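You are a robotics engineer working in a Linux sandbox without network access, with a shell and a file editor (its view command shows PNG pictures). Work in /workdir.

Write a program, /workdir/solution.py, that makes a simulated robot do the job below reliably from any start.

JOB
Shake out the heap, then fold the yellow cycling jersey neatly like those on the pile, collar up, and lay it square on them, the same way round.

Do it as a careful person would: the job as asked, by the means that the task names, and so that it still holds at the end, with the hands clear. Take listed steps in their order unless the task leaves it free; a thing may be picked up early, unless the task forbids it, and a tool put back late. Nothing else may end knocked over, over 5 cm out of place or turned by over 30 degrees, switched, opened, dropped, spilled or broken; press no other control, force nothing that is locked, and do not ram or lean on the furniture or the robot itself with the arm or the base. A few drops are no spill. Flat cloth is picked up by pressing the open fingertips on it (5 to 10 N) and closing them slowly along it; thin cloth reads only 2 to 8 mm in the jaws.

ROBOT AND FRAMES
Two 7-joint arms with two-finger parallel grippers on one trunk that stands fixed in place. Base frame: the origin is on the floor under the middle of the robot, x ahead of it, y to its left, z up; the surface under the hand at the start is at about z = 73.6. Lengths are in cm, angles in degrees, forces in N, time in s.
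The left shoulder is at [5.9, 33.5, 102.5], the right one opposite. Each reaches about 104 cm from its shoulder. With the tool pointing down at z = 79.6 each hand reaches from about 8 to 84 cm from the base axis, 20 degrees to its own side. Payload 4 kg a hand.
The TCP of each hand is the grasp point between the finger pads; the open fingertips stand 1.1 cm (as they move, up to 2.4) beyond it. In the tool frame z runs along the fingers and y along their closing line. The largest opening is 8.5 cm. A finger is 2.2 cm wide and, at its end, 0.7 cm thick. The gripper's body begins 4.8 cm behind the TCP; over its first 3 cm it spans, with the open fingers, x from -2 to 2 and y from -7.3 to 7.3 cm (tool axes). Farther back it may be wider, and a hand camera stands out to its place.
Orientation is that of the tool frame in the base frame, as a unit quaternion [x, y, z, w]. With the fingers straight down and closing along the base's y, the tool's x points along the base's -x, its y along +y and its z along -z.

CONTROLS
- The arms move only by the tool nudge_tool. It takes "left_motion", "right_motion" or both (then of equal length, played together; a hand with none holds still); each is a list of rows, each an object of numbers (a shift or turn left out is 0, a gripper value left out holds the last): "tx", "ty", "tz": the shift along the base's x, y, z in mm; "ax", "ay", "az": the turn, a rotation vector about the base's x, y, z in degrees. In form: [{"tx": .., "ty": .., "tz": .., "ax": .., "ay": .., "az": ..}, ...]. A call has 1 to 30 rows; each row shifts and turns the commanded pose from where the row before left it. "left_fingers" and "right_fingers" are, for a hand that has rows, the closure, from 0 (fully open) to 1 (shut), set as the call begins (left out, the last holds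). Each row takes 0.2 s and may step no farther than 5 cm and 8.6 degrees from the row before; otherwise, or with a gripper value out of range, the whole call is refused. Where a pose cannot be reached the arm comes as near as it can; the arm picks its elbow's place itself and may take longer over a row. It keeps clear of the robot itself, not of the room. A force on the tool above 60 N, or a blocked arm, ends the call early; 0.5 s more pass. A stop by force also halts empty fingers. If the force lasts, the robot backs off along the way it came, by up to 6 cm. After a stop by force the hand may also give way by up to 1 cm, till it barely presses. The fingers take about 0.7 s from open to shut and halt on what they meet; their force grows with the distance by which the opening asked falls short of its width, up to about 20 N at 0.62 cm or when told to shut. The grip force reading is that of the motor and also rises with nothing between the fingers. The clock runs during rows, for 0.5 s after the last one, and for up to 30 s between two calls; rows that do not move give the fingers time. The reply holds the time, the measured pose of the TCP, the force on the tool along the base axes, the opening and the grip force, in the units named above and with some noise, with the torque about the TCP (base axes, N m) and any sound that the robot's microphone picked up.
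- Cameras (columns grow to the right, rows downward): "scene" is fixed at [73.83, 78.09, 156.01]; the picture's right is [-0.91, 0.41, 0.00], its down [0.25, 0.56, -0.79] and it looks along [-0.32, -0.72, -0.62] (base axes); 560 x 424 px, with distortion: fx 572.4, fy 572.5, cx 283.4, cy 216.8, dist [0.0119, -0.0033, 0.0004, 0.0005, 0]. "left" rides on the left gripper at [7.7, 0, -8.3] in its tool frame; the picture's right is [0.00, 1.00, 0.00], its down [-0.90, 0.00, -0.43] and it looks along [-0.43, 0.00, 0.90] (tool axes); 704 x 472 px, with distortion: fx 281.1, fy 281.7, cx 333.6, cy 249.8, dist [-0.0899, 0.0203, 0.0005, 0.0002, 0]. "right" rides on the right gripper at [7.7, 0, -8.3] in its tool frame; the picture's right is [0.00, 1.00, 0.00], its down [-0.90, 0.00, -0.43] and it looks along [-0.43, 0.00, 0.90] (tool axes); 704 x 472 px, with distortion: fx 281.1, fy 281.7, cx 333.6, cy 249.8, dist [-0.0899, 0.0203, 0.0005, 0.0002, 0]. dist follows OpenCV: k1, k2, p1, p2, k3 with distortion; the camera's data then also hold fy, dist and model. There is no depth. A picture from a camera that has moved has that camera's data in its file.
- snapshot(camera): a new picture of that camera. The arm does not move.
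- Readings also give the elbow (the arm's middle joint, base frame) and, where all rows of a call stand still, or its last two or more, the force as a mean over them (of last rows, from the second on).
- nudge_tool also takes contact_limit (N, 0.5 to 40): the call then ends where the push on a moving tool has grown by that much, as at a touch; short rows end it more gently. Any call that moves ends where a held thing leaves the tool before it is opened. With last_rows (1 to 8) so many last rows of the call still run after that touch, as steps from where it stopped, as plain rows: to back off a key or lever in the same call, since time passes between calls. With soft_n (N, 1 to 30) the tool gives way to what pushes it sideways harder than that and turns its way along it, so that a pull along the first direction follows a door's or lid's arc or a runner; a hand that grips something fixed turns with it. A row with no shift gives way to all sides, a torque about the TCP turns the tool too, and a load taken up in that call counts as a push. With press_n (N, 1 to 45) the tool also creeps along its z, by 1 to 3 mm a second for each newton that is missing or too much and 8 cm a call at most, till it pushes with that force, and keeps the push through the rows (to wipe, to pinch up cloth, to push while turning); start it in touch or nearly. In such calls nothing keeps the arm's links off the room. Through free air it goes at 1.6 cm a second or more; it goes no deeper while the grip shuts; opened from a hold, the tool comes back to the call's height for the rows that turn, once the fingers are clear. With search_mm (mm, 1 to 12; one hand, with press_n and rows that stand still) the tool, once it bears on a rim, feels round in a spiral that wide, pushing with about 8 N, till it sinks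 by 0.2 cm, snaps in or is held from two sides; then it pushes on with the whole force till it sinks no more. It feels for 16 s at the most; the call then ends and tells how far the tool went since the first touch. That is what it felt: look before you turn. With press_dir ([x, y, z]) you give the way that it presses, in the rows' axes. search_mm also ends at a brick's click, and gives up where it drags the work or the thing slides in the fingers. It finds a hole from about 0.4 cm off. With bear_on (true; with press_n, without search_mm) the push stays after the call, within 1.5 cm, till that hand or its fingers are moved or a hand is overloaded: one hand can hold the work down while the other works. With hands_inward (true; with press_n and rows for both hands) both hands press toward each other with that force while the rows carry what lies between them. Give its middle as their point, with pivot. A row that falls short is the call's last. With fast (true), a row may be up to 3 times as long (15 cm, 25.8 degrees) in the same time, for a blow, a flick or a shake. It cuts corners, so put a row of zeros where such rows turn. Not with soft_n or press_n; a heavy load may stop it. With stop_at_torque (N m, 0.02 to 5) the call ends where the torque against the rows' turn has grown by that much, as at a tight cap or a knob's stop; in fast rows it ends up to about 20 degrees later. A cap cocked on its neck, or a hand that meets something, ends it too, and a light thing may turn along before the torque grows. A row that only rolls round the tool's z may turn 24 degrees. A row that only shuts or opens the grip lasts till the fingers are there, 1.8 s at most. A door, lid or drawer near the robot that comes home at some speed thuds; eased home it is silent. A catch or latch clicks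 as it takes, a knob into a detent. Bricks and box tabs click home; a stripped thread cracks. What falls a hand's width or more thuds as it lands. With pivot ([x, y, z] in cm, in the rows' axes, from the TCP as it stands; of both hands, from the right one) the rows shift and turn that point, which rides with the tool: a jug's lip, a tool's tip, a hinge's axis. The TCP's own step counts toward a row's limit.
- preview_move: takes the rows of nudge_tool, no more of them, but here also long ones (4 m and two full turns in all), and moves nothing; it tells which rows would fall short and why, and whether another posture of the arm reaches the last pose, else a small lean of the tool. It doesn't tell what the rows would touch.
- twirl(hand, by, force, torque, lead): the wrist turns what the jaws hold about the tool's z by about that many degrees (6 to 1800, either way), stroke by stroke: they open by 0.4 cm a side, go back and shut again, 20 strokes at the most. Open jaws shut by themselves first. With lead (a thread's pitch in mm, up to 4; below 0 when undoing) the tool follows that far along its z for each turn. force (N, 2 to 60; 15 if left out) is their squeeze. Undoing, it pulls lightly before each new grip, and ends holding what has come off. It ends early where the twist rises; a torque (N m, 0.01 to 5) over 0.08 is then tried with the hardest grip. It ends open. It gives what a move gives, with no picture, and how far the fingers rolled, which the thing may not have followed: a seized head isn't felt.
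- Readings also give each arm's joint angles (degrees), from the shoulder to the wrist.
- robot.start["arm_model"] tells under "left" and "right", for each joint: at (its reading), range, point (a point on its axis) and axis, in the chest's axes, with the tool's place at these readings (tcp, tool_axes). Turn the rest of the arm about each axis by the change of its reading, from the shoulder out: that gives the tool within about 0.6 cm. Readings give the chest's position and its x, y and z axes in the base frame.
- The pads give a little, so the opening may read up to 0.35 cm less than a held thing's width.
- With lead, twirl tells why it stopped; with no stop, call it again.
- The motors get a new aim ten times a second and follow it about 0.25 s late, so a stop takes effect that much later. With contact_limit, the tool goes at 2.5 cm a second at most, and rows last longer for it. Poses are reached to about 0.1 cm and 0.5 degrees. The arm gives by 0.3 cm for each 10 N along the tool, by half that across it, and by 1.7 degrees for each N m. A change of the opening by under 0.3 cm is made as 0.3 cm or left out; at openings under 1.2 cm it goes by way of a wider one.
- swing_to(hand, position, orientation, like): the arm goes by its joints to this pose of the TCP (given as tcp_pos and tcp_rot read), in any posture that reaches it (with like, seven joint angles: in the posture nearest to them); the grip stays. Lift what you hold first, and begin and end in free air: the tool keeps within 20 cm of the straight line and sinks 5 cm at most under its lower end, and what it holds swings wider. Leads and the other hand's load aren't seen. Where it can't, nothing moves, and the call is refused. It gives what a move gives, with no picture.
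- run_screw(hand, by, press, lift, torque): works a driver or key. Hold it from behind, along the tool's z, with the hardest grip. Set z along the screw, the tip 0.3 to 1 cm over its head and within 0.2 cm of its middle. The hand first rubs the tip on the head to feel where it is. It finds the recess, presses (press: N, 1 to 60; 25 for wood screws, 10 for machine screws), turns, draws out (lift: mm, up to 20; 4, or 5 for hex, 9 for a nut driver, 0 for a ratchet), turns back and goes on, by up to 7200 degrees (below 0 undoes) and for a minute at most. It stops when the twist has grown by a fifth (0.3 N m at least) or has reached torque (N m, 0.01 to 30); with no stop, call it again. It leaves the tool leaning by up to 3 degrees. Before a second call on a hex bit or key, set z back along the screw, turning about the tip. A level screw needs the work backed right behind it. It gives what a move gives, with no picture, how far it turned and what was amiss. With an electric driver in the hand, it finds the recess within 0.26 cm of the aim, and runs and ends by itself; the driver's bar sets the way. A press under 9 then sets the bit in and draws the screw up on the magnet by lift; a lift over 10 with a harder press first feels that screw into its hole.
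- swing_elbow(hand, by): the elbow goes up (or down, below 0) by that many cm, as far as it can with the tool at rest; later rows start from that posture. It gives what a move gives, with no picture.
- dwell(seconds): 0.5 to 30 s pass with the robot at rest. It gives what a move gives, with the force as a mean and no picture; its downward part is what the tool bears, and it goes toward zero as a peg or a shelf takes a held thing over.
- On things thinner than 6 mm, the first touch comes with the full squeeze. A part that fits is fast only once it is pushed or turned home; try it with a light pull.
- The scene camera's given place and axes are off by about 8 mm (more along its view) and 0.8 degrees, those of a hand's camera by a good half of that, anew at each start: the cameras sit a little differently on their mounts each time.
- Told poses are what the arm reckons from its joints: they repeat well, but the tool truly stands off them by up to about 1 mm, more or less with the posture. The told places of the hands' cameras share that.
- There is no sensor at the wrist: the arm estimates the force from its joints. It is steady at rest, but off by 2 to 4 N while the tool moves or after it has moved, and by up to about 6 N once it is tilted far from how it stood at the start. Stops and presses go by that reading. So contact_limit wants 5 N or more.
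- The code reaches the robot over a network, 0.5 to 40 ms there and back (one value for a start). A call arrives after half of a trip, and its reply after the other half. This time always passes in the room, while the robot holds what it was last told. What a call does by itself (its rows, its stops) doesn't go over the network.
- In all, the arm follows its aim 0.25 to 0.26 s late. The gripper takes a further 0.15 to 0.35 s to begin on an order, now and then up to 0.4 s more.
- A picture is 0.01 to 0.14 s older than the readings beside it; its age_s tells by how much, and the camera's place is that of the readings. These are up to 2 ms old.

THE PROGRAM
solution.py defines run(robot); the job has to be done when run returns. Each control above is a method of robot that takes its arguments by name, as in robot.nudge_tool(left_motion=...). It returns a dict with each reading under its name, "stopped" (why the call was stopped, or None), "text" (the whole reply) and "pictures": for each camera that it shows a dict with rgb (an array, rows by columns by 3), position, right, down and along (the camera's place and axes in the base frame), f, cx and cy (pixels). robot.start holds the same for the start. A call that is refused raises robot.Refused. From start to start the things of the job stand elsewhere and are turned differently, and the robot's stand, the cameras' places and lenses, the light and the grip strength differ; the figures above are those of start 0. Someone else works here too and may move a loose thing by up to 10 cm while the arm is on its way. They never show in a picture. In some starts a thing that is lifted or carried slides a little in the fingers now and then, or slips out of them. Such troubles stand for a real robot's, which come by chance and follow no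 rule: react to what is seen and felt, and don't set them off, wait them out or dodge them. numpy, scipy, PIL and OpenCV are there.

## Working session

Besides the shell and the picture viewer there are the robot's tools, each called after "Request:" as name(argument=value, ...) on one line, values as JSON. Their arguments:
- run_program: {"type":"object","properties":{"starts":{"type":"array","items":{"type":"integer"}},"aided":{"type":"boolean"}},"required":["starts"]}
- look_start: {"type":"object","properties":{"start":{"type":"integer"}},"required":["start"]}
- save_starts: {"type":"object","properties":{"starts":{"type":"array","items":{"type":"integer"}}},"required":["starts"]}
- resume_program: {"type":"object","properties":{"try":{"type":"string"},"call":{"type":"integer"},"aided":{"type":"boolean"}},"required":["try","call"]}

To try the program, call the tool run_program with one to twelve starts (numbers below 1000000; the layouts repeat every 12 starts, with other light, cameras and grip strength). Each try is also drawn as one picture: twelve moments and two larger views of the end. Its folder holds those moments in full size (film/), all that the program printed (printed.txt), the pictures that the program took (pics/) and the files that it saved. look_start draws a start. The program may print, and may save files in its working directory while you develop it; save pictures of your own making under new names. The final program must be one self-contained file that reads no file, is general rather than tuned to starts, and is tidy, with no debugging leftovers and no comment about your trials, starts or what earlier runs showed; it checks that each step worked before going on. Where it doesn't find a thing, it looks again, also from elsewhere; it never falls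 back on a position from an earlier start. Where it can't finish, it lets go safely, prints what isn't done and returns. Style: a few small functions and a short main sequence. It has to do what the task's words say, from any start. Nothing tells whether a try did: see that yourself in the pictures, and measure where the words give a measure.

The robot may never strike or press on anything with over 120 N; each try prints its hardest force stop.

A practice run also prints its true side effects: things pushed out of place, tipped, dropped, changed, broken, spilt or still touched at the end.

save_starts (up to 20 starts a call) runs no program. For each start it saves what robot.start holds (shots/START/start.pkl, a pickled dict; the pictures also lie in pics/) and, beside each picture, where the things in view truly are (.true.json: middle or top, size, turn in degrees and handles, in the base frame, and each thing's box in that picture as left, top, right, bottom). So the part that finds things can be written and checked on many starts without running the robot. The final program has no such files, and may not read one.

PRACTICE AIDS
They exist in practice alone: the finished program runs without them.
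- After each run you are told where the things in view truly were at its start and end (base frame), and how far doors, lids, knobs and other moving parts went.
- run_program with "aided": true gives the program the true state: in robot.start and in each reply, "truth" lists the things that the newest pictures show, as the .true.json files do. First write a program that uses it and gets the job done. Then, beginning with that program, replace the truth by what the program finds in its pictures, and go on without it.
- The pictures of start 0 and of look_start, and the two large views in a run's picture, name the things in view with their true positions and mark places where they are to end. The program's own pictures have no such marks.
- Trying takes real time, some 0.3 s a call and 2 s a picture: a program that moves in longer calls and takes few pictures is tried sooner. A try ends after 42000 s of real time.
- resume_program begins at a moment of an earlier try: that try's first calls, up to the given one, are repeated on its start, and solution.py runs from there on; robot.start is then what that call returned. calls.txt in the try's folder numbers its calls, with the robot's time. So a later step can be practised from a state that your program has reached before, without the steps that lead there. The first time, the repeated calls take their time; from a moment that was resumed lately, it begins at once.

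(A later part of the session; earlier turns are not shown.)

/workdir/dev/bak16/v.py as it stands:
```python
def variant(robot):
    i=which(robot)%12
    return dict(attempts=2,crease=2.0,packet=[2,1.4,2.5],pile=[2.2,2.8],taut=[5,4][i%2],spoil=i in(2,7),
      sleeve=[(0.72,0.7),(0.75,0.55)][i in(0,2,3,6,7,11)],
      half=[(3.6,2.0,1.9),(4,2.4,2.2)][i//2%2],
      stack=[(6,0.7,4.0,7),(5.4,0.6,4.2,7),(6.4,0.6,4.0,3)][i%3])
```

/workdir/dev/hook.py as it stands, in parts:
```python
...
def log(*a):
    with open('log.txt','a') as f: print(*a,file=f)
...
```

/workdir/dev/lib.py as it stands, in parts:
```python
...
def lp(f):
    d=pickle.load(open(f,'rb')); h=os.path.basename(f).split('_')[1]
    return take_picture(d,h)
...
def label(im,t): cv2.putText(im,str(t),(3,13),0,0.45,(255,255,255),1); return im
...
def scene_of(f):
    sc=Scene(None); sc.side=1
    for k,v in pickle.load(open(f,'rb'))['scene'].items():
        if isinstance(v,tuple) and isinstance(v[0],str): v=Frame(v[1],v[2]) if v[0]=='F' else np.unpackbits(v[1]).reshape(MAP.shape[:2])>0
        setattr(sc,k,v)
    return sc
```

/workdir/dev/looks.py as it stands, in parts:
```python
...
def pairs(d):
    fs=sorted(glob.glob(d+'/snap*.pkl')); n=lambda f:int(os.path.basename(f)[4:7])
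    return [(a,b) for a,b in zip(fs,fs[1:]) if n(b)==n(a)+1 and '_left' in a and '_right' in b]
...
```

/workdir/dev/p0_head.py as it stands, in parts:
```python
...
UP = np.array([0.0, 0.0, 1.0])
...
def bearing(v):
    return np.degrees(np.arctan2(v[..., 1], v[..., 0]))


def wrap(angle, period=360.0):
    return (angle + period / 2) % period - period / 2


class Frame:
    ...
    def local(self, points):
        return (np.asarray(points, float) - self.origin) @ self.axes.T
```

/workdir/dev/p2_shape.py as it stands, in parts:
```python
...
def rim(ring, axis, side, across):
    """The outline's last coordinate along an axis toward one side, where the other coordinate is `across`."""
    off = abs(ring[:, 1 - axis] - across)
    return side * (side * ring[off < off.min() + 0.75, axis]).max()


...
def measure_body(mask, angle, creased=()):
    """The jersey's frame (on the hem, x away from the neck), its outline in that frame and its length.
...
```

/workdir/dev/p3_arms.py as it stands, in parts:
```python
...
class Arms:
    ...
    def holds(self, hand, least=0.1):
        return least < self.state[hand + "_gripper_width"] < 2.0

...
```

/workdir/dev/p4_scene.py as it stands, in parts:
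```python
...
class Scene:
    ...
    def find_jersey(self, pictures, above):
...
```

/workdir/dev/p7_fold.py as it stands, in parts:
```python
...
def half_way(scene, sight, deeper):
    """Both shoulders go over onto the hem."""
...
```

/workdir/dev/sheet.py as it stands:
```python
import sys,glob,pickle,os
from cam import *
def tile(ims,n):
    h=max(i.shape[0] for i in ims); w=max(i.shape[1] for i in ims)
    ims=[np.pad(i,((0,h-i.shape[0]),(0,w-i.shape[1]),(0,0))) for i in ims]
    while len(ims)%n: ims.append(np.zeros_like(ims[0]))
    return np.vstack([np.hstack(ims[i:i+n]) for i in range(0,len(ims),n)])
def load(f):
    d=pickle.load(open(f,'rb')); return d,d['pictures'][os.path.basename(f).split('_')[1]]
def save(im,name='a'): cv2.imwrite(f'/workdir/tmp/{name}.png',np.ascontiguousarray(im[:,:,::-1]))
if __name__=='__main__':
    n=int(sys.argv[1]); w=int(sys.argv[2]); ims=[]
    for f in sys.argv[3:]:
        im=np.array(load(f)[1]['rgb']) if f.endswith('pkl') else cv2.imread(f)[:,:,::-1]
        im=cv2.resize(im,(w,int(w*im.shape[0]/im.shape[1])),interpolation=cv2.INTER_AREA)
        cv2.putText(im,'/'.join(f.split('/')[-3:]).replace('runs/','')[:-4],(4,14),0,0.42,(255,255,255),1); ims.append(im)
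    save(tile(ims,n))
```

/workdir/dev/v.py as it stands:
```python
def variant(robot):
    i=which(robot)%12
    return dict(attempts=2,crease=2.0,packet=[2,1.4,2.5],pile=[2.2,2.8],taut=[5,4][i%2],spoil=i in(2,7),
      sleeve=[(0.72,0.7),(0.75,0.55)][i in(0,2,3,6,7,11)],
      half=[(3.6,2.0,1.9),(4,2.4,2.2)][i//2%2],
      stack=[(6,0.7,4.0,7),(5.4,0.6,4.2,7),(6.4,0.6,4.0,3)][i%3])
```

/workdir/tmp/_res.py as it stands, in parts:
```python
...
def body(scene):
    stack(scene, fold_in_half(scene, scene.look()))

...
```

View /workdir/runs/016_start28/film.png

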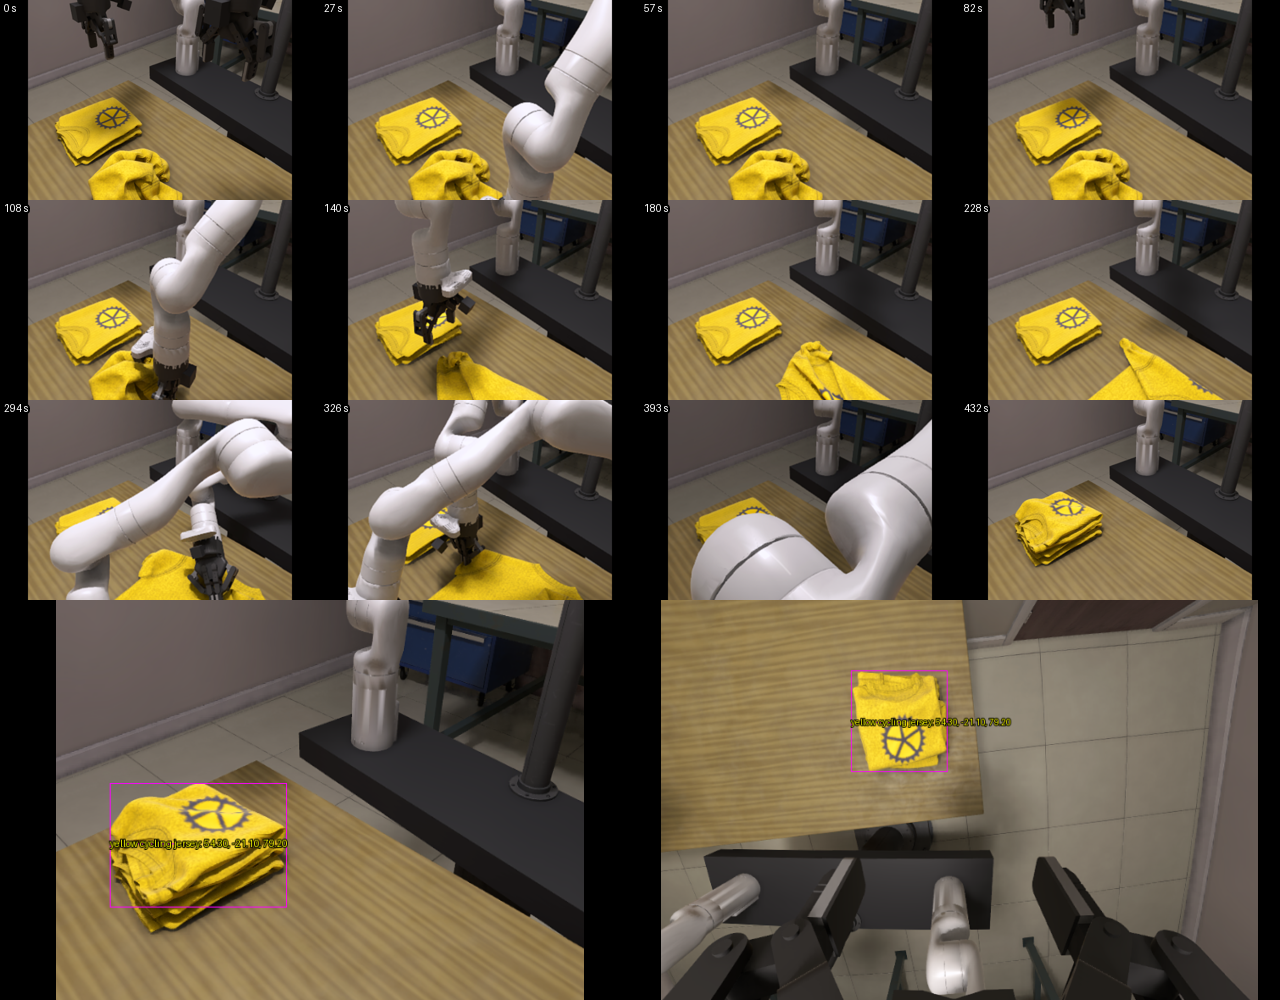

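```bash
cd /workdir/dev; ls ../runs/016_start28 ../runs/016_start28/film; cat pk2.py; python3 -c "
import pickle,glob
f=sorted(glob.glob('../runs/016_start28/snap*'))[-1]
print(pickle.load(open(f,'rb'))['truth'])"; sed -n '/def stack_way/,/def pile_errors/p' bak14/p7_fold.py; cat bak14/v.py
```

```text
../runs/016_start28:
calls.txt
film
film.png
log.txt
peek113_scene.jpg
peek114_left.jpg
peek115_right.jpg
peek132_scene.jpg
peek133_left.jpg
peek134_right.jpg
peek152_scene.jpg
peek153_left.jpg
peek154_right.jpg
peek171_scene.jpg
peek172_left.jpg
peek173_right.jpg
peek175_scene.jpg
peek176_left.jpg
peek177_right.jpg
peek184_scene.jpg
peek185_left.jpg
peek186_right.jpg
pics
printed.txt
snap003_left_.pkl
snap004_right_.pkl
snap011_left_.pkl
snap013_left_.pkl
snap015_left_.pkl
snap017_left_.pkl
snap020_right_.pkl
snap022_right_.pkl
snap024_right_.pkl
snap026_right_.pkl
snap027_right_.pkl
snap031_left_.pkl
snap032_right_.pkl
snap035_left_.pkl
snap047_left_.pkl
snap048_right_.pkl
snap051_left_.pkl
snap052_right_.pkl
snap066_left_.pkl
snap067_right_.pkl
snap070_left_.pkl
snap071_right_.pkl
snap085_left_.pkl
snap086_right_.pkl
snap089_left_.pkl
snap090_right_.pkl
snap102_left_.pkl
snap103_right_.pkl
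snap107_left_.pkl
snap108_right_.pkl
snap121_left_.pkl
snap122_right_.pkl
snap126_left_.pkl
snap127_right_.pkl
snap141_left_.pkl
snap142_right_.pkl
snap146_left_.pkl
snap147_right_.pkl
snap161_left_.pkl
snap162_right_.pkl
snap165_left_.pkl
snap166_right_.pkl
snap178_left_.pkl
snap179_right_.pkl
snap181_left_.pkl
snap182_right_.pkl
snap191_right_.pkl
solution.py

../runs/016_start28/film:
00_0s.png
01_27s.png
02_57s.png
03_82s.png
04_108s.png
05_140s.png
06_180s.png
07_228s.png
08_294s.png
09_326s.png
10_393s.png
11_432s.png
"""pk2.py RUN first last starts: hand-camera peeks cropped round the jaws"""
from lib import *
ims=[]; a,b=int(sys.argv[2]),int(sys.argv[3]); k=float(os.environ.get('K',1))
for s in sys.argv[4:]:
    for i in range(a,b+1):
        for cam in ('left','right'):
            fs=sorted(glob.glob(f'../runs/{sys.argv[1]}_start{s}/peek*{cam}*'))
            im=cv2.imread(fs[i])[100:380,190:490,::-1] if i<len(fs) else np.zeros((280,300,3),np.uint8)
            ims.append(label(cv2.resize(im,None,fx=k,fy=k,interpolation=cv2.INTER_AREA),f'{s} {i} {cam[0]}'))
save(tile(ims,int(os.environ.get('C',4))))
[{'name': 'yellow cycling jersey', 'centre': [54.3, -21.1, 79.2], 'corners': [[47.1, -32.4, 78.9], [64.7, -29.5, 78.8], [65.8, -11.2, 78.6], [42.5, -12.9, 79.4]], 'top_z': 82.9, 'own_corners': [[65.7, -16.7, 78.9], [61.8, -24.1, 78.4], [55.6, -24.8, 78.0], [51.2, -12.4, 78.4]], 'lies_open': 0.25, 'neck': [62.9, -19.4, 78.1]}, {'name': 'folded yellow jersey', 'centre': [54.5, -20.6, 76.5], 'size': [21.5, 24.4, 2.1], 'yaw': -89.0, 'tilt': 0, 'foot_top_z': [75.4, 77.5]}, {'name': 'folded yellow jersey', 'centre': [55.4, -20.7, 74.4], 'size': [21.5, 24.4, 2.1], 'yaw': -91.0, 'tilt': 0, 'foot_top_z': [73.2, 75.6]}]
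def stack_way(scene, sight, deeper):
    """The folded jersey is lifted by both sides of its collar end, hangs, and is trailed onto the pile."""
    opening, inset, depth, give, roll = VAR["stack"]
    packet, size = fit_rectangle(sight.mask, scene.edge.angle)
    ring, along, reach = packet.local(outline(sight.mask)), size[0] / 2 - depth, size[0] - depth
    turn, top, grips = wrap(scene.pile.angle - packet.angle), scene.emblem[2] + 1.0, []
    for side in (1, -1):
        across = rim(ring, 1, side, along) - side * (inset + deeper)
        held = across - give * side
        path = [(np.r_[packet.world([along - back * reach, held]), level + up * reach], 0, 25 * packet.axes[0])
                for back, up, level in ((0.15, 0.45, scene.height), (0.45, 0.85, scene.height), (0.7, 1.3, top))]
        path += [(np.r_[scene.pile.world([along - back * reach, held]), top + up * reach], turn,
                  np.array([25 * min(up, 1), -side * roll * max(1.1 - 2 * up, 0)]) @ scene.pile.axes)
                 for back, up in ((1.1, 1.3), (1.1, 1.02), (0.85, 0.87), (0.5, 0.74), (0.2, 0.47), (0.05, 0.22), (0, 0.06))]
        grips.append(grip(np.r_[packet.world([along, across]), scene.height], packet.angle + 90, path, 1.5))
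    return plan(grips, opening + 2 * deeper)


def pile_errors(scene):
def variant(robot):
    s=which(robot)%12
    v=dict(attempts=1,hem=[(3.0,2.6),(4.0,0.8)][s%2],side=(4,2.3,50,2.4),crease=3,
      half=(3.6,2.9,1.7,2.6,4,-0.5,[0.7,0.55][s//2%2]),packet=[9,9,99],pile=[9,99],
      stack=[(5.0,2.0,4.3,0.3,35),(4.0,1.6,4.3,0.3,35),(4.5,2.6,4.3,0.3,0)][s%3])
    if s==9: v['wrong']=-1
    return v
def after(scene):
    a=scene.arms
    if which(_P[0])%12==0:
        a.follow([a.shifted(['left'],[0,0,40])]); a.follow([a.shifted(['left'],[0,0,-40])])
```

```bash
cd /workdir/dev; cat pk.py; C=3 python3 pk.py 016 28:2 29:2 30:2
```

```text
"""pk.py RUN start:index[:cams] ... : peeks"""
from lib import *
ims=[]
for a in sys.argv[2:]:
    s,i,*c=a.split(':')
    for cam in ('scene','left','right'):
        if c and cam[0] not in c[0]: continue
        f=sorted(glob.glob(f'../runs/{sys.argv[1]}_start{s}/peek*{cam}*'))[int(i)]; im=cv2.imread(f)[:,:,::-1]
        ims.append(label(np.ascontiguousarray(im[24:448,54:614] if cam!='scene' else im),s+' '+os.path.basename(f)))
save(tile(ims,int(os.environ.get('C',3))))
```

View /workdir/tmp/a.png

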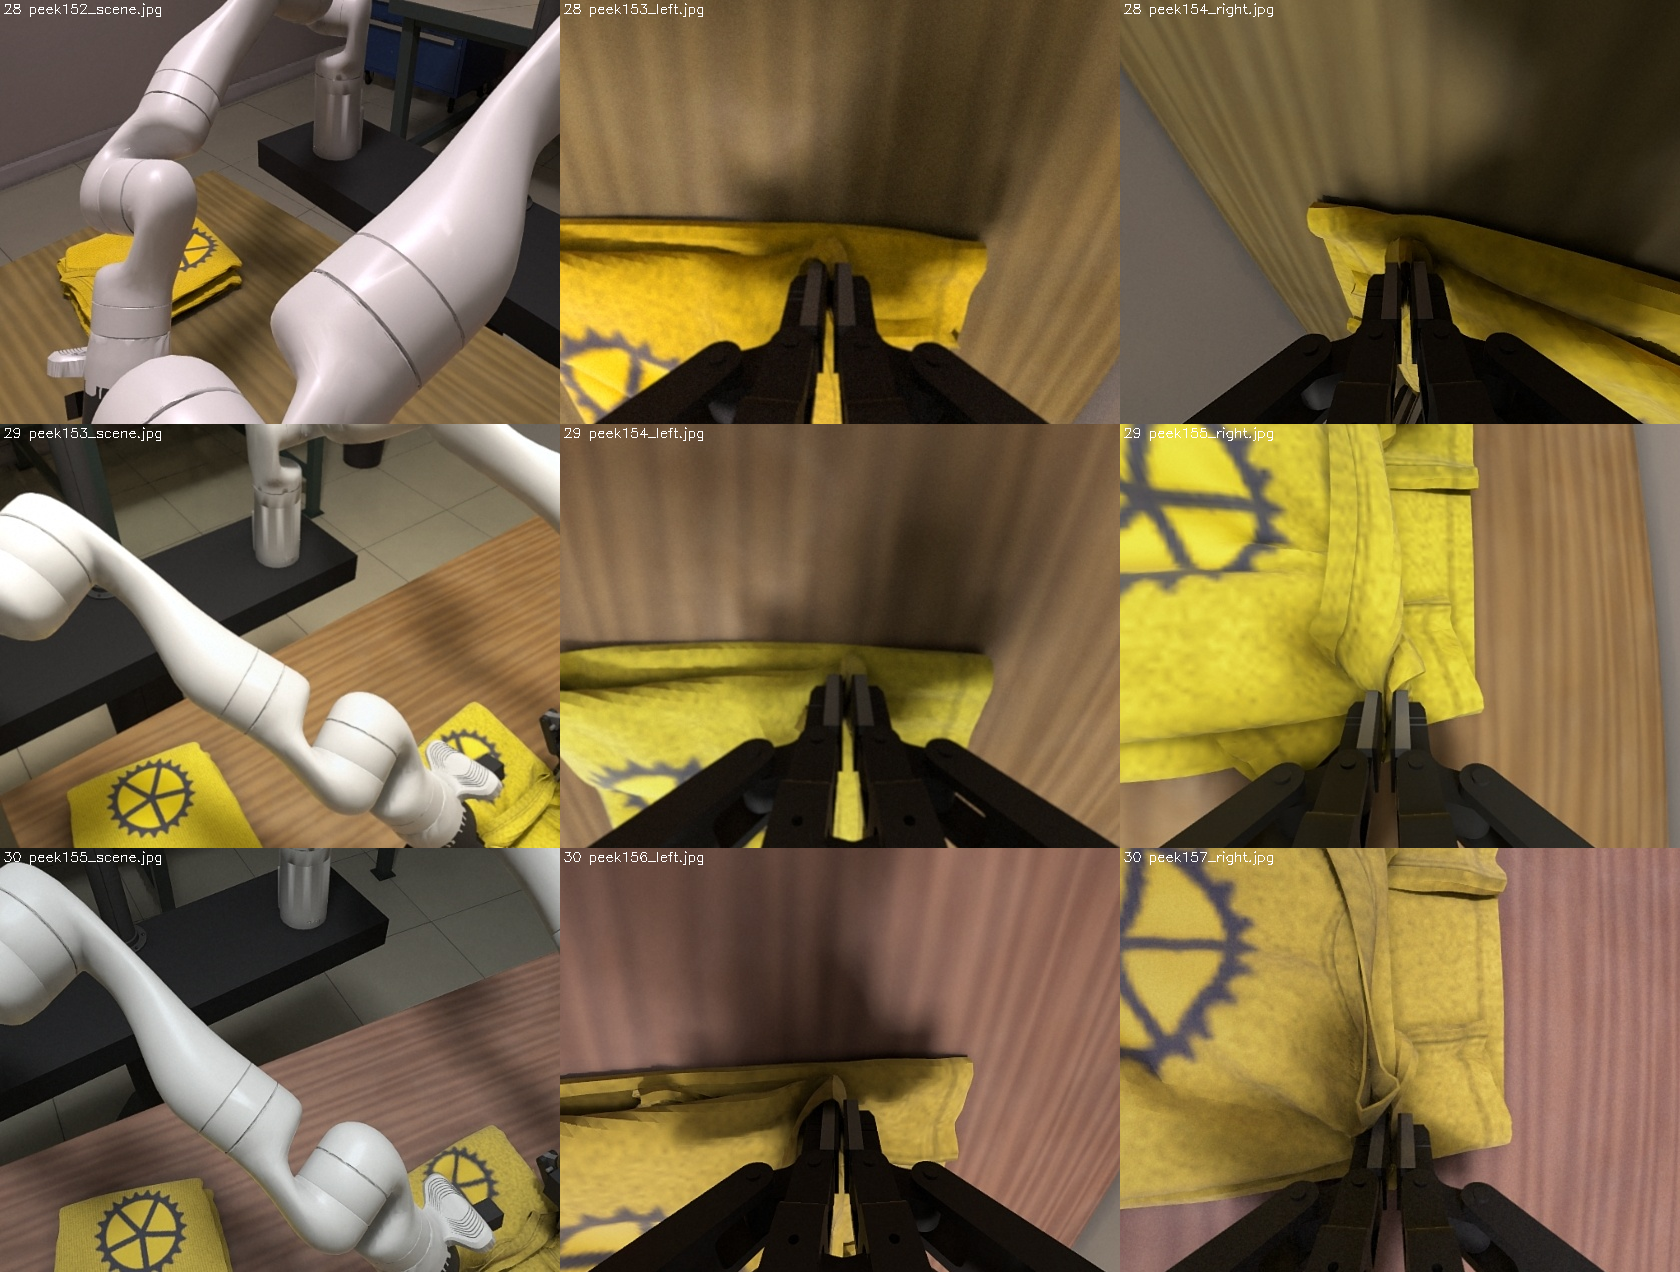

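```bash
cd /workdir/dev; cat > t15.py <<'E'
"""half fold: truth before, at the peek, after, in the body frame"""
from lib import *
import lib,re
from looks import pairs
run=sys.argv[1]
np.set_printoptions(suppress=True,linewidth=200)
for d in sorted(glob.glob(f'../runs/{run}_start*')):
    txt=open(d+'/log.txt').read(); lib.VAR=eval(re.search(r'VAR (.*)',txt)[1])
    ps=[p for p in pairs(d) if lp(p[0]).position[2]>110]; n=lambda p:int(os.path.basename(p[1])[4:7])
    T={int(m[1]):eval(m[2]) for m in re.finditer(r'#(\d+) (?:peek|snap \w+) (\(.*\))',txt)}
    pk=[int(k) for k in re.findall(r'#(\d+) peek',txt)]
    for m in re.finditer(r'^> fold_in_half \(after #(\d+)',txt,re.M):
        k=min(p for p in pk if p>int(m[1])); a=[p for p in ps if n(p)<k][-1]; b=[p for p in ps if n(p)>k][0]
        sc=scene_of(a[1]); si=sc.find_jersey([lp(f) for f in a],.7); body,ring,L=measure_body(si.mask,sc.edge.angle,(1,-1))
        way=half_way(sc,si,0)
        print(d[-2:],'L',round(L,1),'ang',round(body.angle-sc.edge.angle,1),'sides',[[round(rim(ring,1,s,x),1) for x in (-2,-12,-23,-33,6-L)] for s in (1,-1)],*[f"| {h[0]} {body.local(x.at[:2]).round(1)} z0={(way.stations[0][h][1].apply(UP)[:2]*57).round().astype(int)} z1={(way.stations[-1][h][1].apply(UP)[:2]*57).round().astype(int)} yaw={wrap(bearing(way.stations[0][h][1].apply([1,0,0]))-body.angle):.0f}" for h,x in way.holds.items()])
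        for j in (n(a),k,n(b)):
            if j in T: t=T[j]; print('    ',j,body.local(np.array(t[0]+[t[1]])[:,:2]).round(1).tolist(),round(t[3]-sc.height,1))
        c=[t for t in pickle.load(open(b[1],'rb'))['truth'] if 'neck' in t][0]['corners']; print('     corners',body.local(np.array(c)[:,:2]).round(1).tolist())
E
python3 t15.py 016 | sed 's/np.float64(\([^)]*\))/\1/g'
```

```text
25 L 47.2 ang 1.5 sides [[9.8, 10.1, 10.3, 10.3, 10.5], [-10.7, -11.2, -11.1, -11.4, -11.5]] | l [-43.3   8.6] z0=[0 0] z1=[ 0 -6] yaw=90 | r [-43.7  -9.6] z0=[0 0] z1=[12 12] yaw=-90
     162 [[0.6, 5.1], [-2.0, -6.0], [-36.2, -6.3], [-33.9, 6.3], [-46.1, -0.0]] 4.3
     175 [[0.5, 5.0], [-2.2, -5.5], [-12.8, -8.9], [-17.2, 6.6], [-9.6, -0.3]] 4.2
     183 [[0.5, 5.0], [-2.2, -4.3], [-12.9, -8.8], [-17.2, 6.7], [-3.3, -0.1]] 4.5
     corners [[-23.9, 10.0], [-22.7, -11.3], [-1.1, -11.0], [0.7, 9.7]]
28 L 47.7 ang 0.4 sides [[9.5, 9.9, 9.8, 9.7, 10.0], [-10.0, -10.0, -9.7, -10.1, -10.1]] | l [-44.5   8.1] z0=[-1  5] z1=[0 0] yaw=90 | r [-44.8  -8.2] z0=[0 0] z1=[23 23] yaw=-90
     142 [[0.5, 3.4], [-2.5, -5.3], [-35.9, -5.2], [-36.6, 6.4], [-46.5, 0.0]] 3.7
     154 [[-0.0, 3.4], [-2.7, -4.5], [-13.1, -4.7], [-15.3, 8.4], [-8.0, -0.1]] 3.8
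     162 [[0.3, 4.0], [-1.3, -3.1], [-11.7, -5.2], [-15.3, 7.7], [-1.7, 1.7]] 3.8
     corners [[-23.7, 8.4], [-20.9, -11.2], [1.3, -9.1], [0.2, 9.7]]
29 L 47.8 ang 3.8 sides [[8.9, 9.2, 9.6, 9.4, 9.8], [-10.7, -10.9, -11.0, -11.2, -11.6]] | l [-44.4   7.9] z0=[0 0] z1=[0 0] yaw=90 | r [-44.5  -9.7] z0=[0 5] z1=[17 28] yaw=90
     143 [[0.2, 2.8], [-2.6, -5.0], [-34.5, -5.7], [-34.0, 6.3], [-46.8, 0.0]] 4.0
     155 [[-0.5, 3.2], [-2.9, -5.0], [-11.4, -12.5], [-16.0, 8.2], [-9.1, -0.1]] 4.3
     163 [[-0.5, 3.0], [-2.8, -4.8], [-11.2, -12.7], [-15.9, 8.3], [-2.1, 1.2]] 4.2
     corners [[-23.3, 9.4], [-22.4, -11.0], [-1.1, -10.9], [0.0, 9.1]]
30 L 47.4 ang 3.0 sides [[9.6, 10.0, 10.1, 10.0, 10.2], [-10.7, -10.8, -10.4, -10.8, -11.1]] | l [-43.7   8. ] z0=[0 0] z1=[12  0] yaw=90 | r [-43.5  -8.9] z0=[ 1 10] z1=[17 23] yaw=90
     144 [[0.2, 3.5], [-2.1, -5.0], [-34.7, -1.6], [-36.6, 7.4], [-46.5, 0.1]] 3.9
     157 [[-0.4, 4.1], [-2.2, -4.7], [-13.9, -5.1], [-15.4, 10.3], [-9.3, -1.1]] 4.7
     166 [[0.4, 4.2], [-1.0, -4.4], [-13.0, -5.0], [-9.4, 12.7], [-2.5, 1.6]] 5.2
     corners [[-22.0, 10.9], [-21.7, -11.3], [0.3, -10.9], [1.2, 9.9]]
31 L 47.4 ang 3.0 sides [[8.7, 9.5, 9.8, 9.7, 9.1], [-10.5, -10.7, -10.7, -10.7, -10.9]] | l [-43.8   6.9] z0=[0 0] z1=[-12 -12] yaw=80 | r [-44.4  -8.7] z0=[0 0] z1=[-6 12] yaw=-90
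     153 [[0.3, 4.4], [-2.3, -4.0], [-36.3, -8.5], [-33.1, 6.0], [-46.6, -0.2]] 4.4
     165 [[-0.1, 3.7], [-3.1, -4.1], [-12.6, -9.2], [-18.1, 5.6], [-9.0, -0.8]] 6.0
     173 [[0.0, 3.7], [-3.0, -3.5], [-12.7, -9.2], [-18.2, 5.5], [-3.4, -0.3]] 4.2
     corners [[-24.4, 9.2], [-23.4, -11.3], [-2.0, -11.1], [0.3, 8.6]]
32 L 47.6 ang 3.3 sides [[9.9, 10.2, 10.6, 10.2, 10.7], [-9.5, -10.7, -10.6, -10.4, -10.8]] | l [-43.9   8.8] z0=[0 0] z1=[ 0 -6] yaw=90 | r [-44.1  -8.9] z0=[0 5] z1=[ 6 23] yaw=90
     146 [[0.3, 5.2], [-3.1, -4.8], [-36.8, -6.7], [-35.8, 7.4], [-46.5, -0.3]] 3.6
     158 [[-0.6, 5.0], [-3.6, -4.4], [-10.8, -7.3], [-14.6, 6.8], [-8.8, -0.5]] 4.3
     166 [[-0.4, 4.9], [-3.6, -3.6], [-10.6, -7.3], [-14.7, 6.8], [-5.8, -1.4]] 5.2
     corners [[-23.7, 10.3], [-23.3, -10.4], [-0.4, -9.1], [-0.4, 9.9]]
33 L 46.7 ang 2.3 sides [[10.9, 10.7, 10.7, 10.8, 11.0], [-10.1, -9.9, -9.8, -10.2, -10.7]] | l [-42.6   9.1] z0=[0 0] z1=[0 0] yaw=90 | r [-43.7  -8.8] z0=[0 5] z1=[ 0 23] yaw=90
     147 [[0.2, 6.4], [-1.6, -6.2], [-34.2, -7.8], [-33.9, 5.9], [-45.7, 0.0]] 3.3
     160 [[-0.4, 5.5], [-1.6, -6.4], [-12.9, -7.8], [-14.7, 6.3], [-8.7, 0.3]] 4.8
     168 [[-0.1, 5.3], [-1.4, -5.9], [-13.0, -7.8], [-14.7, 6.2], [-3.6, 0.3]] 4.0
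     corners [[-23.6, 10.9], [-23.7, -10.1], [-0.4, -10.3], [0.1, 11.0]]
```

```bash
cd /workdir/dev; f() { awk -v a=$2 -v b=$3 '/^  #[0-9]+/{n=substr($1,2)+0} n>=a && n<=b' ../runs/016_start$1/log.txt | cut -c1-190; }; echo 31; f 31 203 214; echo 24; f 24 72 77; f 24 247 253;  echo 30; f 30 274 277
```

```text
31
  #203 snap right ([[58.6, -44.8, 80.5], [54.2, -53.8, 80.0], [43.8, -58.7, 80.3], [40.4, -42.4, 79.9]], [53.9, -49.2, 79.7], 0.28, 83.1)
   = pile_errors [1.5 1.1]
!  stack Setback('the jersey does not lie square on the pile')
> put_down (after #203)
  #204 [2783s t=417.2] nudge_tool {'left_motion': 1, 'right_motion': 1, 'left_fingers': 0.0, 'right_fingers': 0.0}  
      left: [39.99, 32.02, 130.01] w=8.53 F=[-1.2, -2.0, -0.2] q=[0, 1, -2, 59, 0, 108, -2] 
      right: [38.2, -46.5, 107.38] w=8.53 F=[0.1, -1.2, -0.5] q=[-17, -2, 6, 104, 0, 68, 1]
  #205 [2783s t=418.1] nudge_tool {'left_motion': 3, 'right_motion': 3}  
      left: [39.19, 32.02, 134.34] w=8.53 F=[0.6, -1.0, 0.4] q=[0, 4, -2, 47, 0, 118, -2] 
      right: [37.51, -46.22, 115.91] w=8.53 F=[0.6, 0.2, -2.6] q=[-16, -4, 6, 90, 0, 84, 1]
> take_off_pile (after #205)
  #206 [2784s t=419.6] swing_to {'hand': 'right'}  
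      right: [38.17, -46.4, 107.32] w=8.53 F=[0.2, 1.0, -0.4] q=[-16, -2, 6, 104, 0, 68, 1]
  #207 [2785s t=420.9] swing_to {'hand': 'left'}  
      left: [39.99, 31.94, 130.04] w=8.53 F=[0.3, -0.5, 0.8] q=[0, 0, -2, 60, 0, 108, -2]
  #208 snap right ([[58.6, -44.8, 80.5], [54.2, -53.8, 80.0], [43.8, -58.7, 80.3], [40.4, -42.4, 79.9]], [53.9, -49.2, 79.7], 0.28, 83.1)
> draw_out (after #208)
> plan (after #208)
   cost 48 {'right': [44.4, -49.0]}
  #209 [2788s t=424.2] swing_to {'hand': 'right'}  
      right: [44.48, -48.98, 97.54] w=8.53 F=[-0.4, 0.4, -0.3] q=[-23, 19, 0, 98, 0, 64, 46]
  #210 [2799s t=426.0] nudge_tool {'right_motion': 6, 'right_fingers': 0.47058823529411764}  
      right: [44.35, -48.92, 82.53] w=4.52 F=[-0.2, 0.1, 0.2] q=[-23, 32, 0, 110, 0, 38, 46]
  #211 [2822s t=427.3] nudge_tool {'right_motion': 4, 'press_n': 8.0}  
      right: [44.4, -48.96, 81.85] w=4.55 F=[-0.3, 1.1, 6.6] q=[-23, 33, -1, 110, 0, 37, 46]
  #212 [2961s t=432.8] nudge_tool {'right_motion': 1, 'press_n': 8.0, 'right_fingers': 1.0}  
      right: [44.39, -48.94, 81.85] w=0.41 F=[-1.3, 1.1, 8.3] q=[-23, 32, 0, 111, 1, 36, 46]
  #213 [3051s t=438.2] nudge_tool {'right_motion': 25} STOP stopped in row 25 (left hand): the arm was blocked (hand on the other arm); the commanded pose is now the meas 
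      right: [39.99, 32.28, 131.55] w=0.32 F=[1.2, -12.8, 0.8] q=[45, 26, -17, 53, -18, 46, -109]
!  draw_out Setback('stopped in row 25 (left hand): the arm was blocked (hand on the other arm); the commanded pose is now the measured one')
!  take_off_pile Setback('stopped in row 25 (left hand): the arm was blocked (hand on the other arm); the commanded pose is now the measured one')
> put_down (after #213)
  #214 [3084s t=440.5] nudge_tool {'left_motion': 9, 'right_motion': 9}  
      left: [44.46, 8.68, 115.92] w=8.61 F=[-1.3, 2.8, 1.5] q=[30, 20, -22, 65, 25, 98, -55] 
      right: [45.02, 0.88, 115.83] w=0.29 F=[1.2, -4.2, -3.0] q=[-29, 14, -50, 104, -57, 48, -43]
24
  #72 [880s t=187.1] nudge_tool {'left_motion': 5, 'right_motion': 5, 'left_fingers': 0.47058823529411764, 'right_fingers': 0.47058823529411764}  
      left: [64.61, 30.29, 76.34] w=4.51 F=[-0.7, -0.1, 0.0] q=[3, 54, 1, 74, -1, 51, -36] 
      right: [39.93, -1.53, 76.27] w=4.51 F=[-0.5, -0.2, -0.2] q=[42, 43, -1, 103, 2, 34, 53]
  #73 [903s t=188.4] nudge_tool {'left_motion': 4, 'right_motion': 4, 'press_n': 8.0}  
      left: [64.69, 30.28, 75.94] w=4.54 F=[-3.2, 0.7, 8.4] q=[3, 55, 1, 74, -1, 51, -36] 
      right: [40.0, -1.52, 76.03] w=4.54 F=[-0.7, 0.2, 8.4] q=[41, 43, -2, 103, 2, 33, 53]
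  #74 [1010s t=193.9] nudge_tool {'left_motion': 1, 'right_motion': 1, 'press_n': 8.0, 'left_fingers': 1.0, 'right_fingers': 1.0}  
      left: [64.8, 30.36, 76.18] w=0.48 F=[-0.7, -0.1, 8.1] q=[3, 54, 1, 75, -1, 50, -37] 
      right: [40.06, -1.45, 76.27] w=0.64 F=[-0.1, -0.1, 8.6] q=[42, 43, -2, 103, 2, 34, 53]
  #75 [1079s t=197.6] nudge_tool {'left_motion': 16, 'right_motion': 16}  
      left: [79.9, 39.28, 119.39] w=0.45 F=[-0.8, -1.2, 0.8] q=[-4, 32, 8, 50, -13, 57, -62] 
      right: [80.59, -1.75, 119.07] w=0.58 F=[2.1, -0.6, -1.9] q=[20, 38, -8, 48, 12, 44, 106]
> pull_taut (after #75)
  #76 [1138s t=201.2] nudge_tool {'left_motion': 3, 'contact_limit': 5} STOP stopped in row 3 (left hand): the held thing left the tool; the commanded pose is now the measured one 
      left: [79.79, 46.62, 119.46] w=0.0 F=[-1.5, 0.6, 1.9] q=[-12, 35, 6, 46, -17, 60, -54]
  #77 [1151s t=202.1] nudge_tool {'left_motion': 1, 'right_motion': 1}  
      left: [79.8, 44.62, 119.49] w=0.0 F=[-1.3, -1.0, 1.7] q=[-10, 34, 7, 47, -16, 59, -56] 
      right: [80.5, -1.72, 119.13] w=0.58 F=[3.5, -0.4, -1.6] q=[20, 38, -8, 48, 12, 44, 107]
!  pull_taut Setback('the jaws are empty')
!  open_out Setback('the jaws are empty')
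!  spread Setback('the jaws are empty')
> put_down (after #77)
  #247 [4121s t=588.0] swing_to {'hand': 'left'}  
      left: [37.21, 25.1, 120.49] w=8.51 F=[-0.5, 1.2, 2.1] q=[13, -19, 0, 100, -1, 70, 2]
  #248 [4123s t=591.5] swing_to {'hand': 'right'}  
      right: [39.51, -1.48, 120.29] w=8.51 F=[2.6, -1.5, -0.2] q=[41, -4, -2, 92, -1, 58, 1]
  #249 snap left ([[83.3, 36.4, 73.7], [83.8, 1.7, 74.3], [48.9, -0.3, 73.7], [47.5, 35.8, 74.3]], [36.2, 18.6, 73.8], 0.93, 76.7)
  #250 snap right ([[83.3, 36.4, 73.7], [83.8, 1.7, 74.3], [48.9, -0.3, 73.7], [47.5, 35.8, 74.3]], [36.2, 18.6, 73.8], 0.93, 76.7)
> lies_flat (after #250)
   = lies_flat 1.0
> side_way (after #250)
> plan (after #250)
   cost 103 {'left': [81.0, 36.3], 'right': [46.8, 39.5]}
  #251 [4129s t=597.3] swing_to {'hand': 'left'}  
      left: [81.18, 50.3, 87.87] w=8.51 F=[-1.7, 0.0, 2.2] q=[-14, 64, 1, 31, -5, 70, 15]
  #252 [4132s t=603.9] swing_to {'hand': 'right'}  
      right: [46.08, 25.2, 87.95] w=8.51 F=[3.4, 0.1, 0.1] q=[70, 47, 2, 85, 68, 34, -102]
  #253 [4134s t=606.9] nudge_tool {'left_motion': 3, 'right_motion': 3} STOP stopped in row 3 (left hand): the arm was blocked (arm near the other arm); the commanded pose is now the meas 
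      left: [81.2, 39.6, 87.87] w=8.51 F=[-1.7, -1.4, 0.7] q=[-17, 66, -42, 38, 40, 70, -10] 
      right: [45.94, 35.51, 87.71] w=8.51 F=[2.7, -0.5, -1.0] q=[70, 59, -6, 58, 57, 47, -85]
> put_down (after #253)
30
  #274 [4229s t=602.4] nudge_tool {'left_motion': 5, 'right_motion': 5, 'left_fingers': 0.6470588235294117, 'right_fingers': 0.6470588235294117}  
      left: [73.56, 40.77, 76.53] w=2.96 F=[-1.7, 0.4, 0.5] q=[-7, 67, 1, 44, -1, 69, 21] 
      right: [66.58, 12.19, 76.71] w=3.0 F=[-0.8, -1.4, 1.9] q=[38, 67, 0, 46, 3, 52, -14]
  #275 [4239s t=603.7] nudge_tool {'left_motion': 4, 'right_motion': 4, 'press_n': 8.0}  
      left: [73.72, 40.79, 76.23] w=3.0 F=[-1.4, -0.4, 7.9] q=[-7, 67, 1, 44, -1, 68, 21] 
      right: [66.62, 12.24, 76.39] w=3.0 F=[-0.7, -2.2, 6.1] q=[38, 67, 0, 46, 3, 52, -14]
  #276 [4291s t=609.2] nudge_tool {'left_motion': 1, 'right_motion': 1, 'press_n': 8.0, 'left_fingers': 1.0, 'right_fingers': 1.0}  
      left: [73.81, 40.78, 76.28] w=0.36 F=[-0.4, 0.6, 7.7] q=[-6, 67, 1, 44, -1, 68, 21] 
      right: [66.79, 12.26, 76.43] w=0.16 F=[-0.9, -0.5, 7.5] q=[38, 67, 0, 46, 3, 52, -14]
  #277 [4304s t=611.0] nudge_tool {'left_motion': 15, 'right_motion': 15} STOP stopped in row 6 (right hand): the held thing left the tool; the commanded pose is now the measured one 
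      left: [68.59, 41.19, 97.44] w=0.33 F=[0.5, 0.3, -1.3] q=[-8, 43, 0, 56, -1, 74, 21] 
      right: [61.85, 11.75, 97.49] w=0.04 F=[-0.9, -1.1, 1.2] q=[36, 47, -4, 51, 1, 63, -12]
!  lay_by_hem Setback('stopped in row 6 (right hand): the held thing left the tool; the commanded pose is now the measured one')
!  spread Setback('stopped in row 6 (right hand): the held thing left the tool; the commanded pose is now the measured one')
> put_down (after #277)
```

```bash
cd /workdir/dev; K=0.8 C=8 python3 lks.py 016 24:40:240 25:40:95 26:50:135 27:40:225 28:40:90 29:40:90 30:40:90 30:200:280
```

```text
(no output)
```

View /workdir/tmp/a.png

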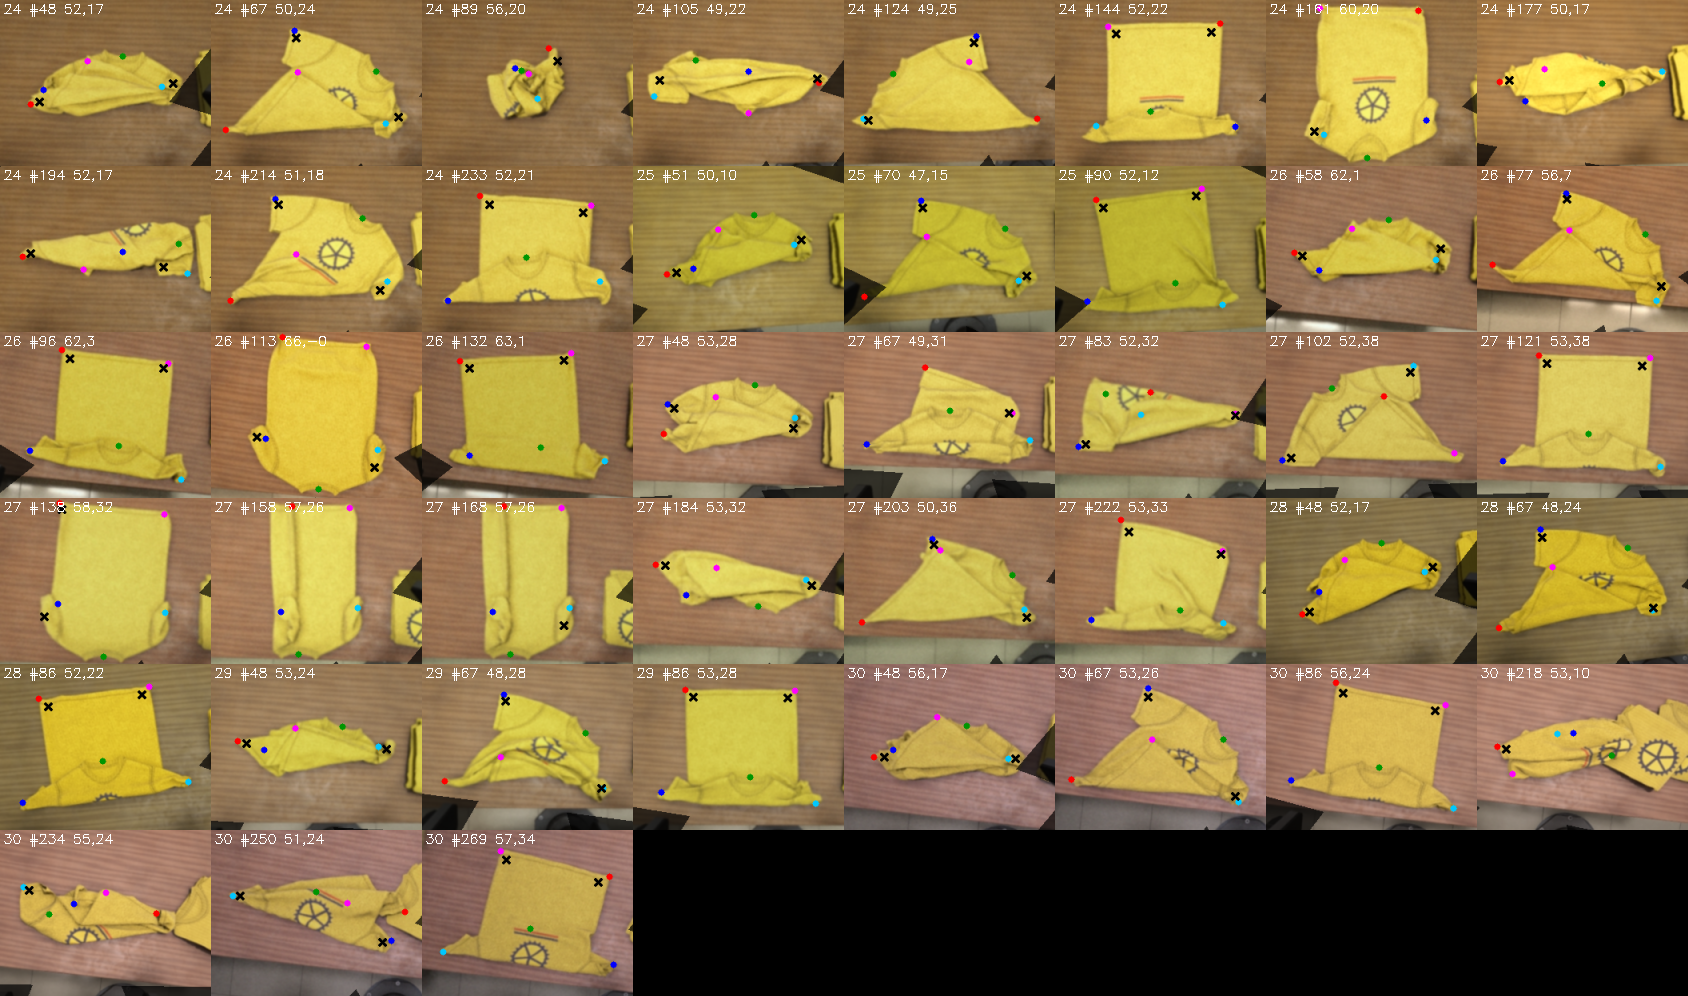

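```bash
cd /workdir/dev; python3 -c "
import pickle,glob
for f in sorted(glob.glob('../runs/016_start30/snap*')):
    if int(f.split('snap')[1][:3])>180:
        print(f[-20:],[(t['centre'],t['yaw'],t['tilt']) for t in pickle.load(open(f,'rb'))['truth'] if t['name'].startswith('folded')])"; f() { awk -v a=$2 -v b=$3 '/^  #[0-9]+/{n=substr($1,2)+0} n>=a && n<=b' ../runs/016_start$1/log.txt | cut -c1-170; }; f 30 201 213; python3 - <<'E'
from lib import *
ims=[]
for n in (196,218,234):
    f=glob.glob(f'../runs/016_start30/snap{n}*')[0]; ims.append(lp(f).rgb)
for f in sorted(glob.glob('../runs/016_start30/film/*'))[7:10]: ims.append(label(cv2.resize(cv2.imread(f)[:,:,::-1],(704,472)),f[-12:]))
save(cv2.resize(tile(ims,3),None,fx=.75,fy=.75,interpolation=cv2.INTER_AREA))
E
```

```text
30/snap183_left_.pkl [([55.0, -22.4, 74.7], -109.0, 0), ([54.1, -21.9, 76.8], -107.0, 0)]
0/snap184_right_.pkl [([55.0, -22.4, 74.7], -109.0, 0), ([54.1, -21.9, 76.8], -107.0, 0)]
30/snap186_left_.pkl [([54.1, -21.9, 76.8], -107.0, 0), ([55.0, -22.4, 74.7], -109.0, 0)]
0/snap187_right_.pkl [([54.1, -21.9, 76.8], -107.0, 0), ([55.0, -22.4, 74.7], -109.0, 0)]
0/snap196_right_.pkl [([54.1, -21.9, 76.8], -107.0, 0), ([55.0, -22.4, 74.7], -109.0, 0)]
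0/snap201_right_.pkl [([54.1, -21.9, 76.8], -107.0, 0), ([55.0, -22.4, 74.7], -109.0, 0)]
30/snap217_left_.pkl []
0/snap218_right_.pkl []
30/snap221_left_.pkl [([52.7, -8.5, 76.4], -34.0, 7)]
30/snap233_left_.pkl []
0/snap234_right_.pkl []
30/snap237_left_.pkl []
30/snap249_left_.pkl []
0/snap250_right_.pkl []
30/snap253_left_.pkl [([52.9, -10.5, 76.6], -31.0, 8), ([55.1, -23.3, 74.7], -109.0, 0)]
0/snap254_right_.pkl [([52.9, -10.5, 76.6], -31.0, 8), ([55.1, -23.3, 74.7], -109.0, 0)]
30/snap268_left_.pkl []
0/snap269_right_.pkl []
30/snap272_left_.pkl [([52.9, -10.5, 76.6], -31.0, 8), ([55.1, -23.3, 74.7], -109.0, 0)]
0/snap273_right_.pkl [([52.9, -10.5, 76.6], -31.0, 8), ([55.1, -23.3, 74.7], -109.0, 0)]
  #201 snap right ([[68.7, -23.6, 78.1], [62.6, -32.2, 78.9], [54.5, -30.6, 78.9], [63.3, -13.4, 78.5]], [65.3, -26.8, 79.4], 0.27, 82.9)
> draw_out (after #201)
> plan (after #201)
   cost 54 {'left': [56.4, -23.8]}
  #202 [3030s t=425.0] swing_to {'hand': 'right'}  
      right: [39.99, -34.02, 130.05] w=8.52 F=[1.2, -0.4, 0.5] q=[2, 0, 5, 60, -1, 108, 2]
  #203 [3032s t=428.3] swing_to {'hand': 'left'}  
      left: [56.45, -21.79, 96.73] w=8.48 F=[-1.2, 0.7, 1.7] q=[55, 53, 1, 42, 19, 69, -53]
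  #204 [3032s t=429.1] nudge_tool {'left_motion': 1, 'right_motion': 1}  
      left: [56.43, -23.9, 96.62] w=8.48 F=[-0.2, 2.1, -1.0] q=[56, 58, 1, 33, 19, 74, -52] 
      right: [40.0, -31.94, 129.94] w=8.52 F=[0.8, -0.4, 0.1] q=[4, 0, 2, 60, 0, 108, -2]
  #205 [3048s t=430.8] nudge_tool {'left_motion': 6, 'left_fingers': 0.47058823529411764}  
      left: [56.43, -23.86, 81.66] w=4.49 F=[0.2, 1.0, -0.8] q=[57, 63, 3, 48, 20, 54, -60]
  #206 [3074s t=432.1] nudge_tool {'left_motion': 4, 'press_n': 8.0}  
      left: [56.47, -23.9, 80.59] w=4.52 F=[-1.2, 3.0, 3.2] q=[57, 64, 3, 48, 20, 52, -60]
  #207 [3099s t=433.5] nudge_tool {'left_motion': 4, 'press_n': 8.0}  
      left: [56.47, -23.92, 80.55] w=4.52 F=[-1.2, 5.0, 7.3] q=[57, 64, 3, 49, 20, 52, -60]
  #208 [3196s t=439.0] nudge_tool {'left_motion': 1, 'press_n': 8.0, 'left_fingers': 1.0}  
      left: [56.71, -23.9, 80.71] w=0.4 F=[-0.3, 2.8, 7.6] q=[57, 64, 3, 49, 20, 52, -60]
  #209 [3263s t=445.1] nudge_tool {'left_motion': 24}  
      left: [57.71, 63.21, 135.19] w=0.36 F=[-1.0, 0.9, -1.6] q=[-37, 13, -4, 52, -6, 69, 129]
  #210 [3277s t=446.9] nudge_tool {'left_motion': 6, 'fast': True}  
      left: [57.79, 63.32, 134.98] w=0.36 F=[-0.2, 1.8, -1.5] q=[-37, 13, -4, 52, -6, 69, 129]
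  #211 [3323s t=451.8] nudge_tool {'left_motion': 22}  
      left: [52.8, -3.17, 79.51] w=0.36 F=[2.7, 9.2, 30.5] q=[33, 52, -9, 73, 10, 54, 51]
  #212 [3376s t=455.8] nudge_tool {'left_motion': 1, 'left_fingers': 0.47058823529411764}  
      left: [52.83, -3.46, 79.81] w=4.56 F=[0.2, 1.6, 0.3] q=[33, 53, -10, 72, 10, 56, 53]
  #213 [3385s t=456.9] nudge_tool {'left_motion': 3}  
      left: [51.71, -3.09, 90.42] w=4.56 F=[1.1, 2.3, -1.8] q=[32, 44, -11, 68, 9, 68, 53]
> spread (after #213)
```

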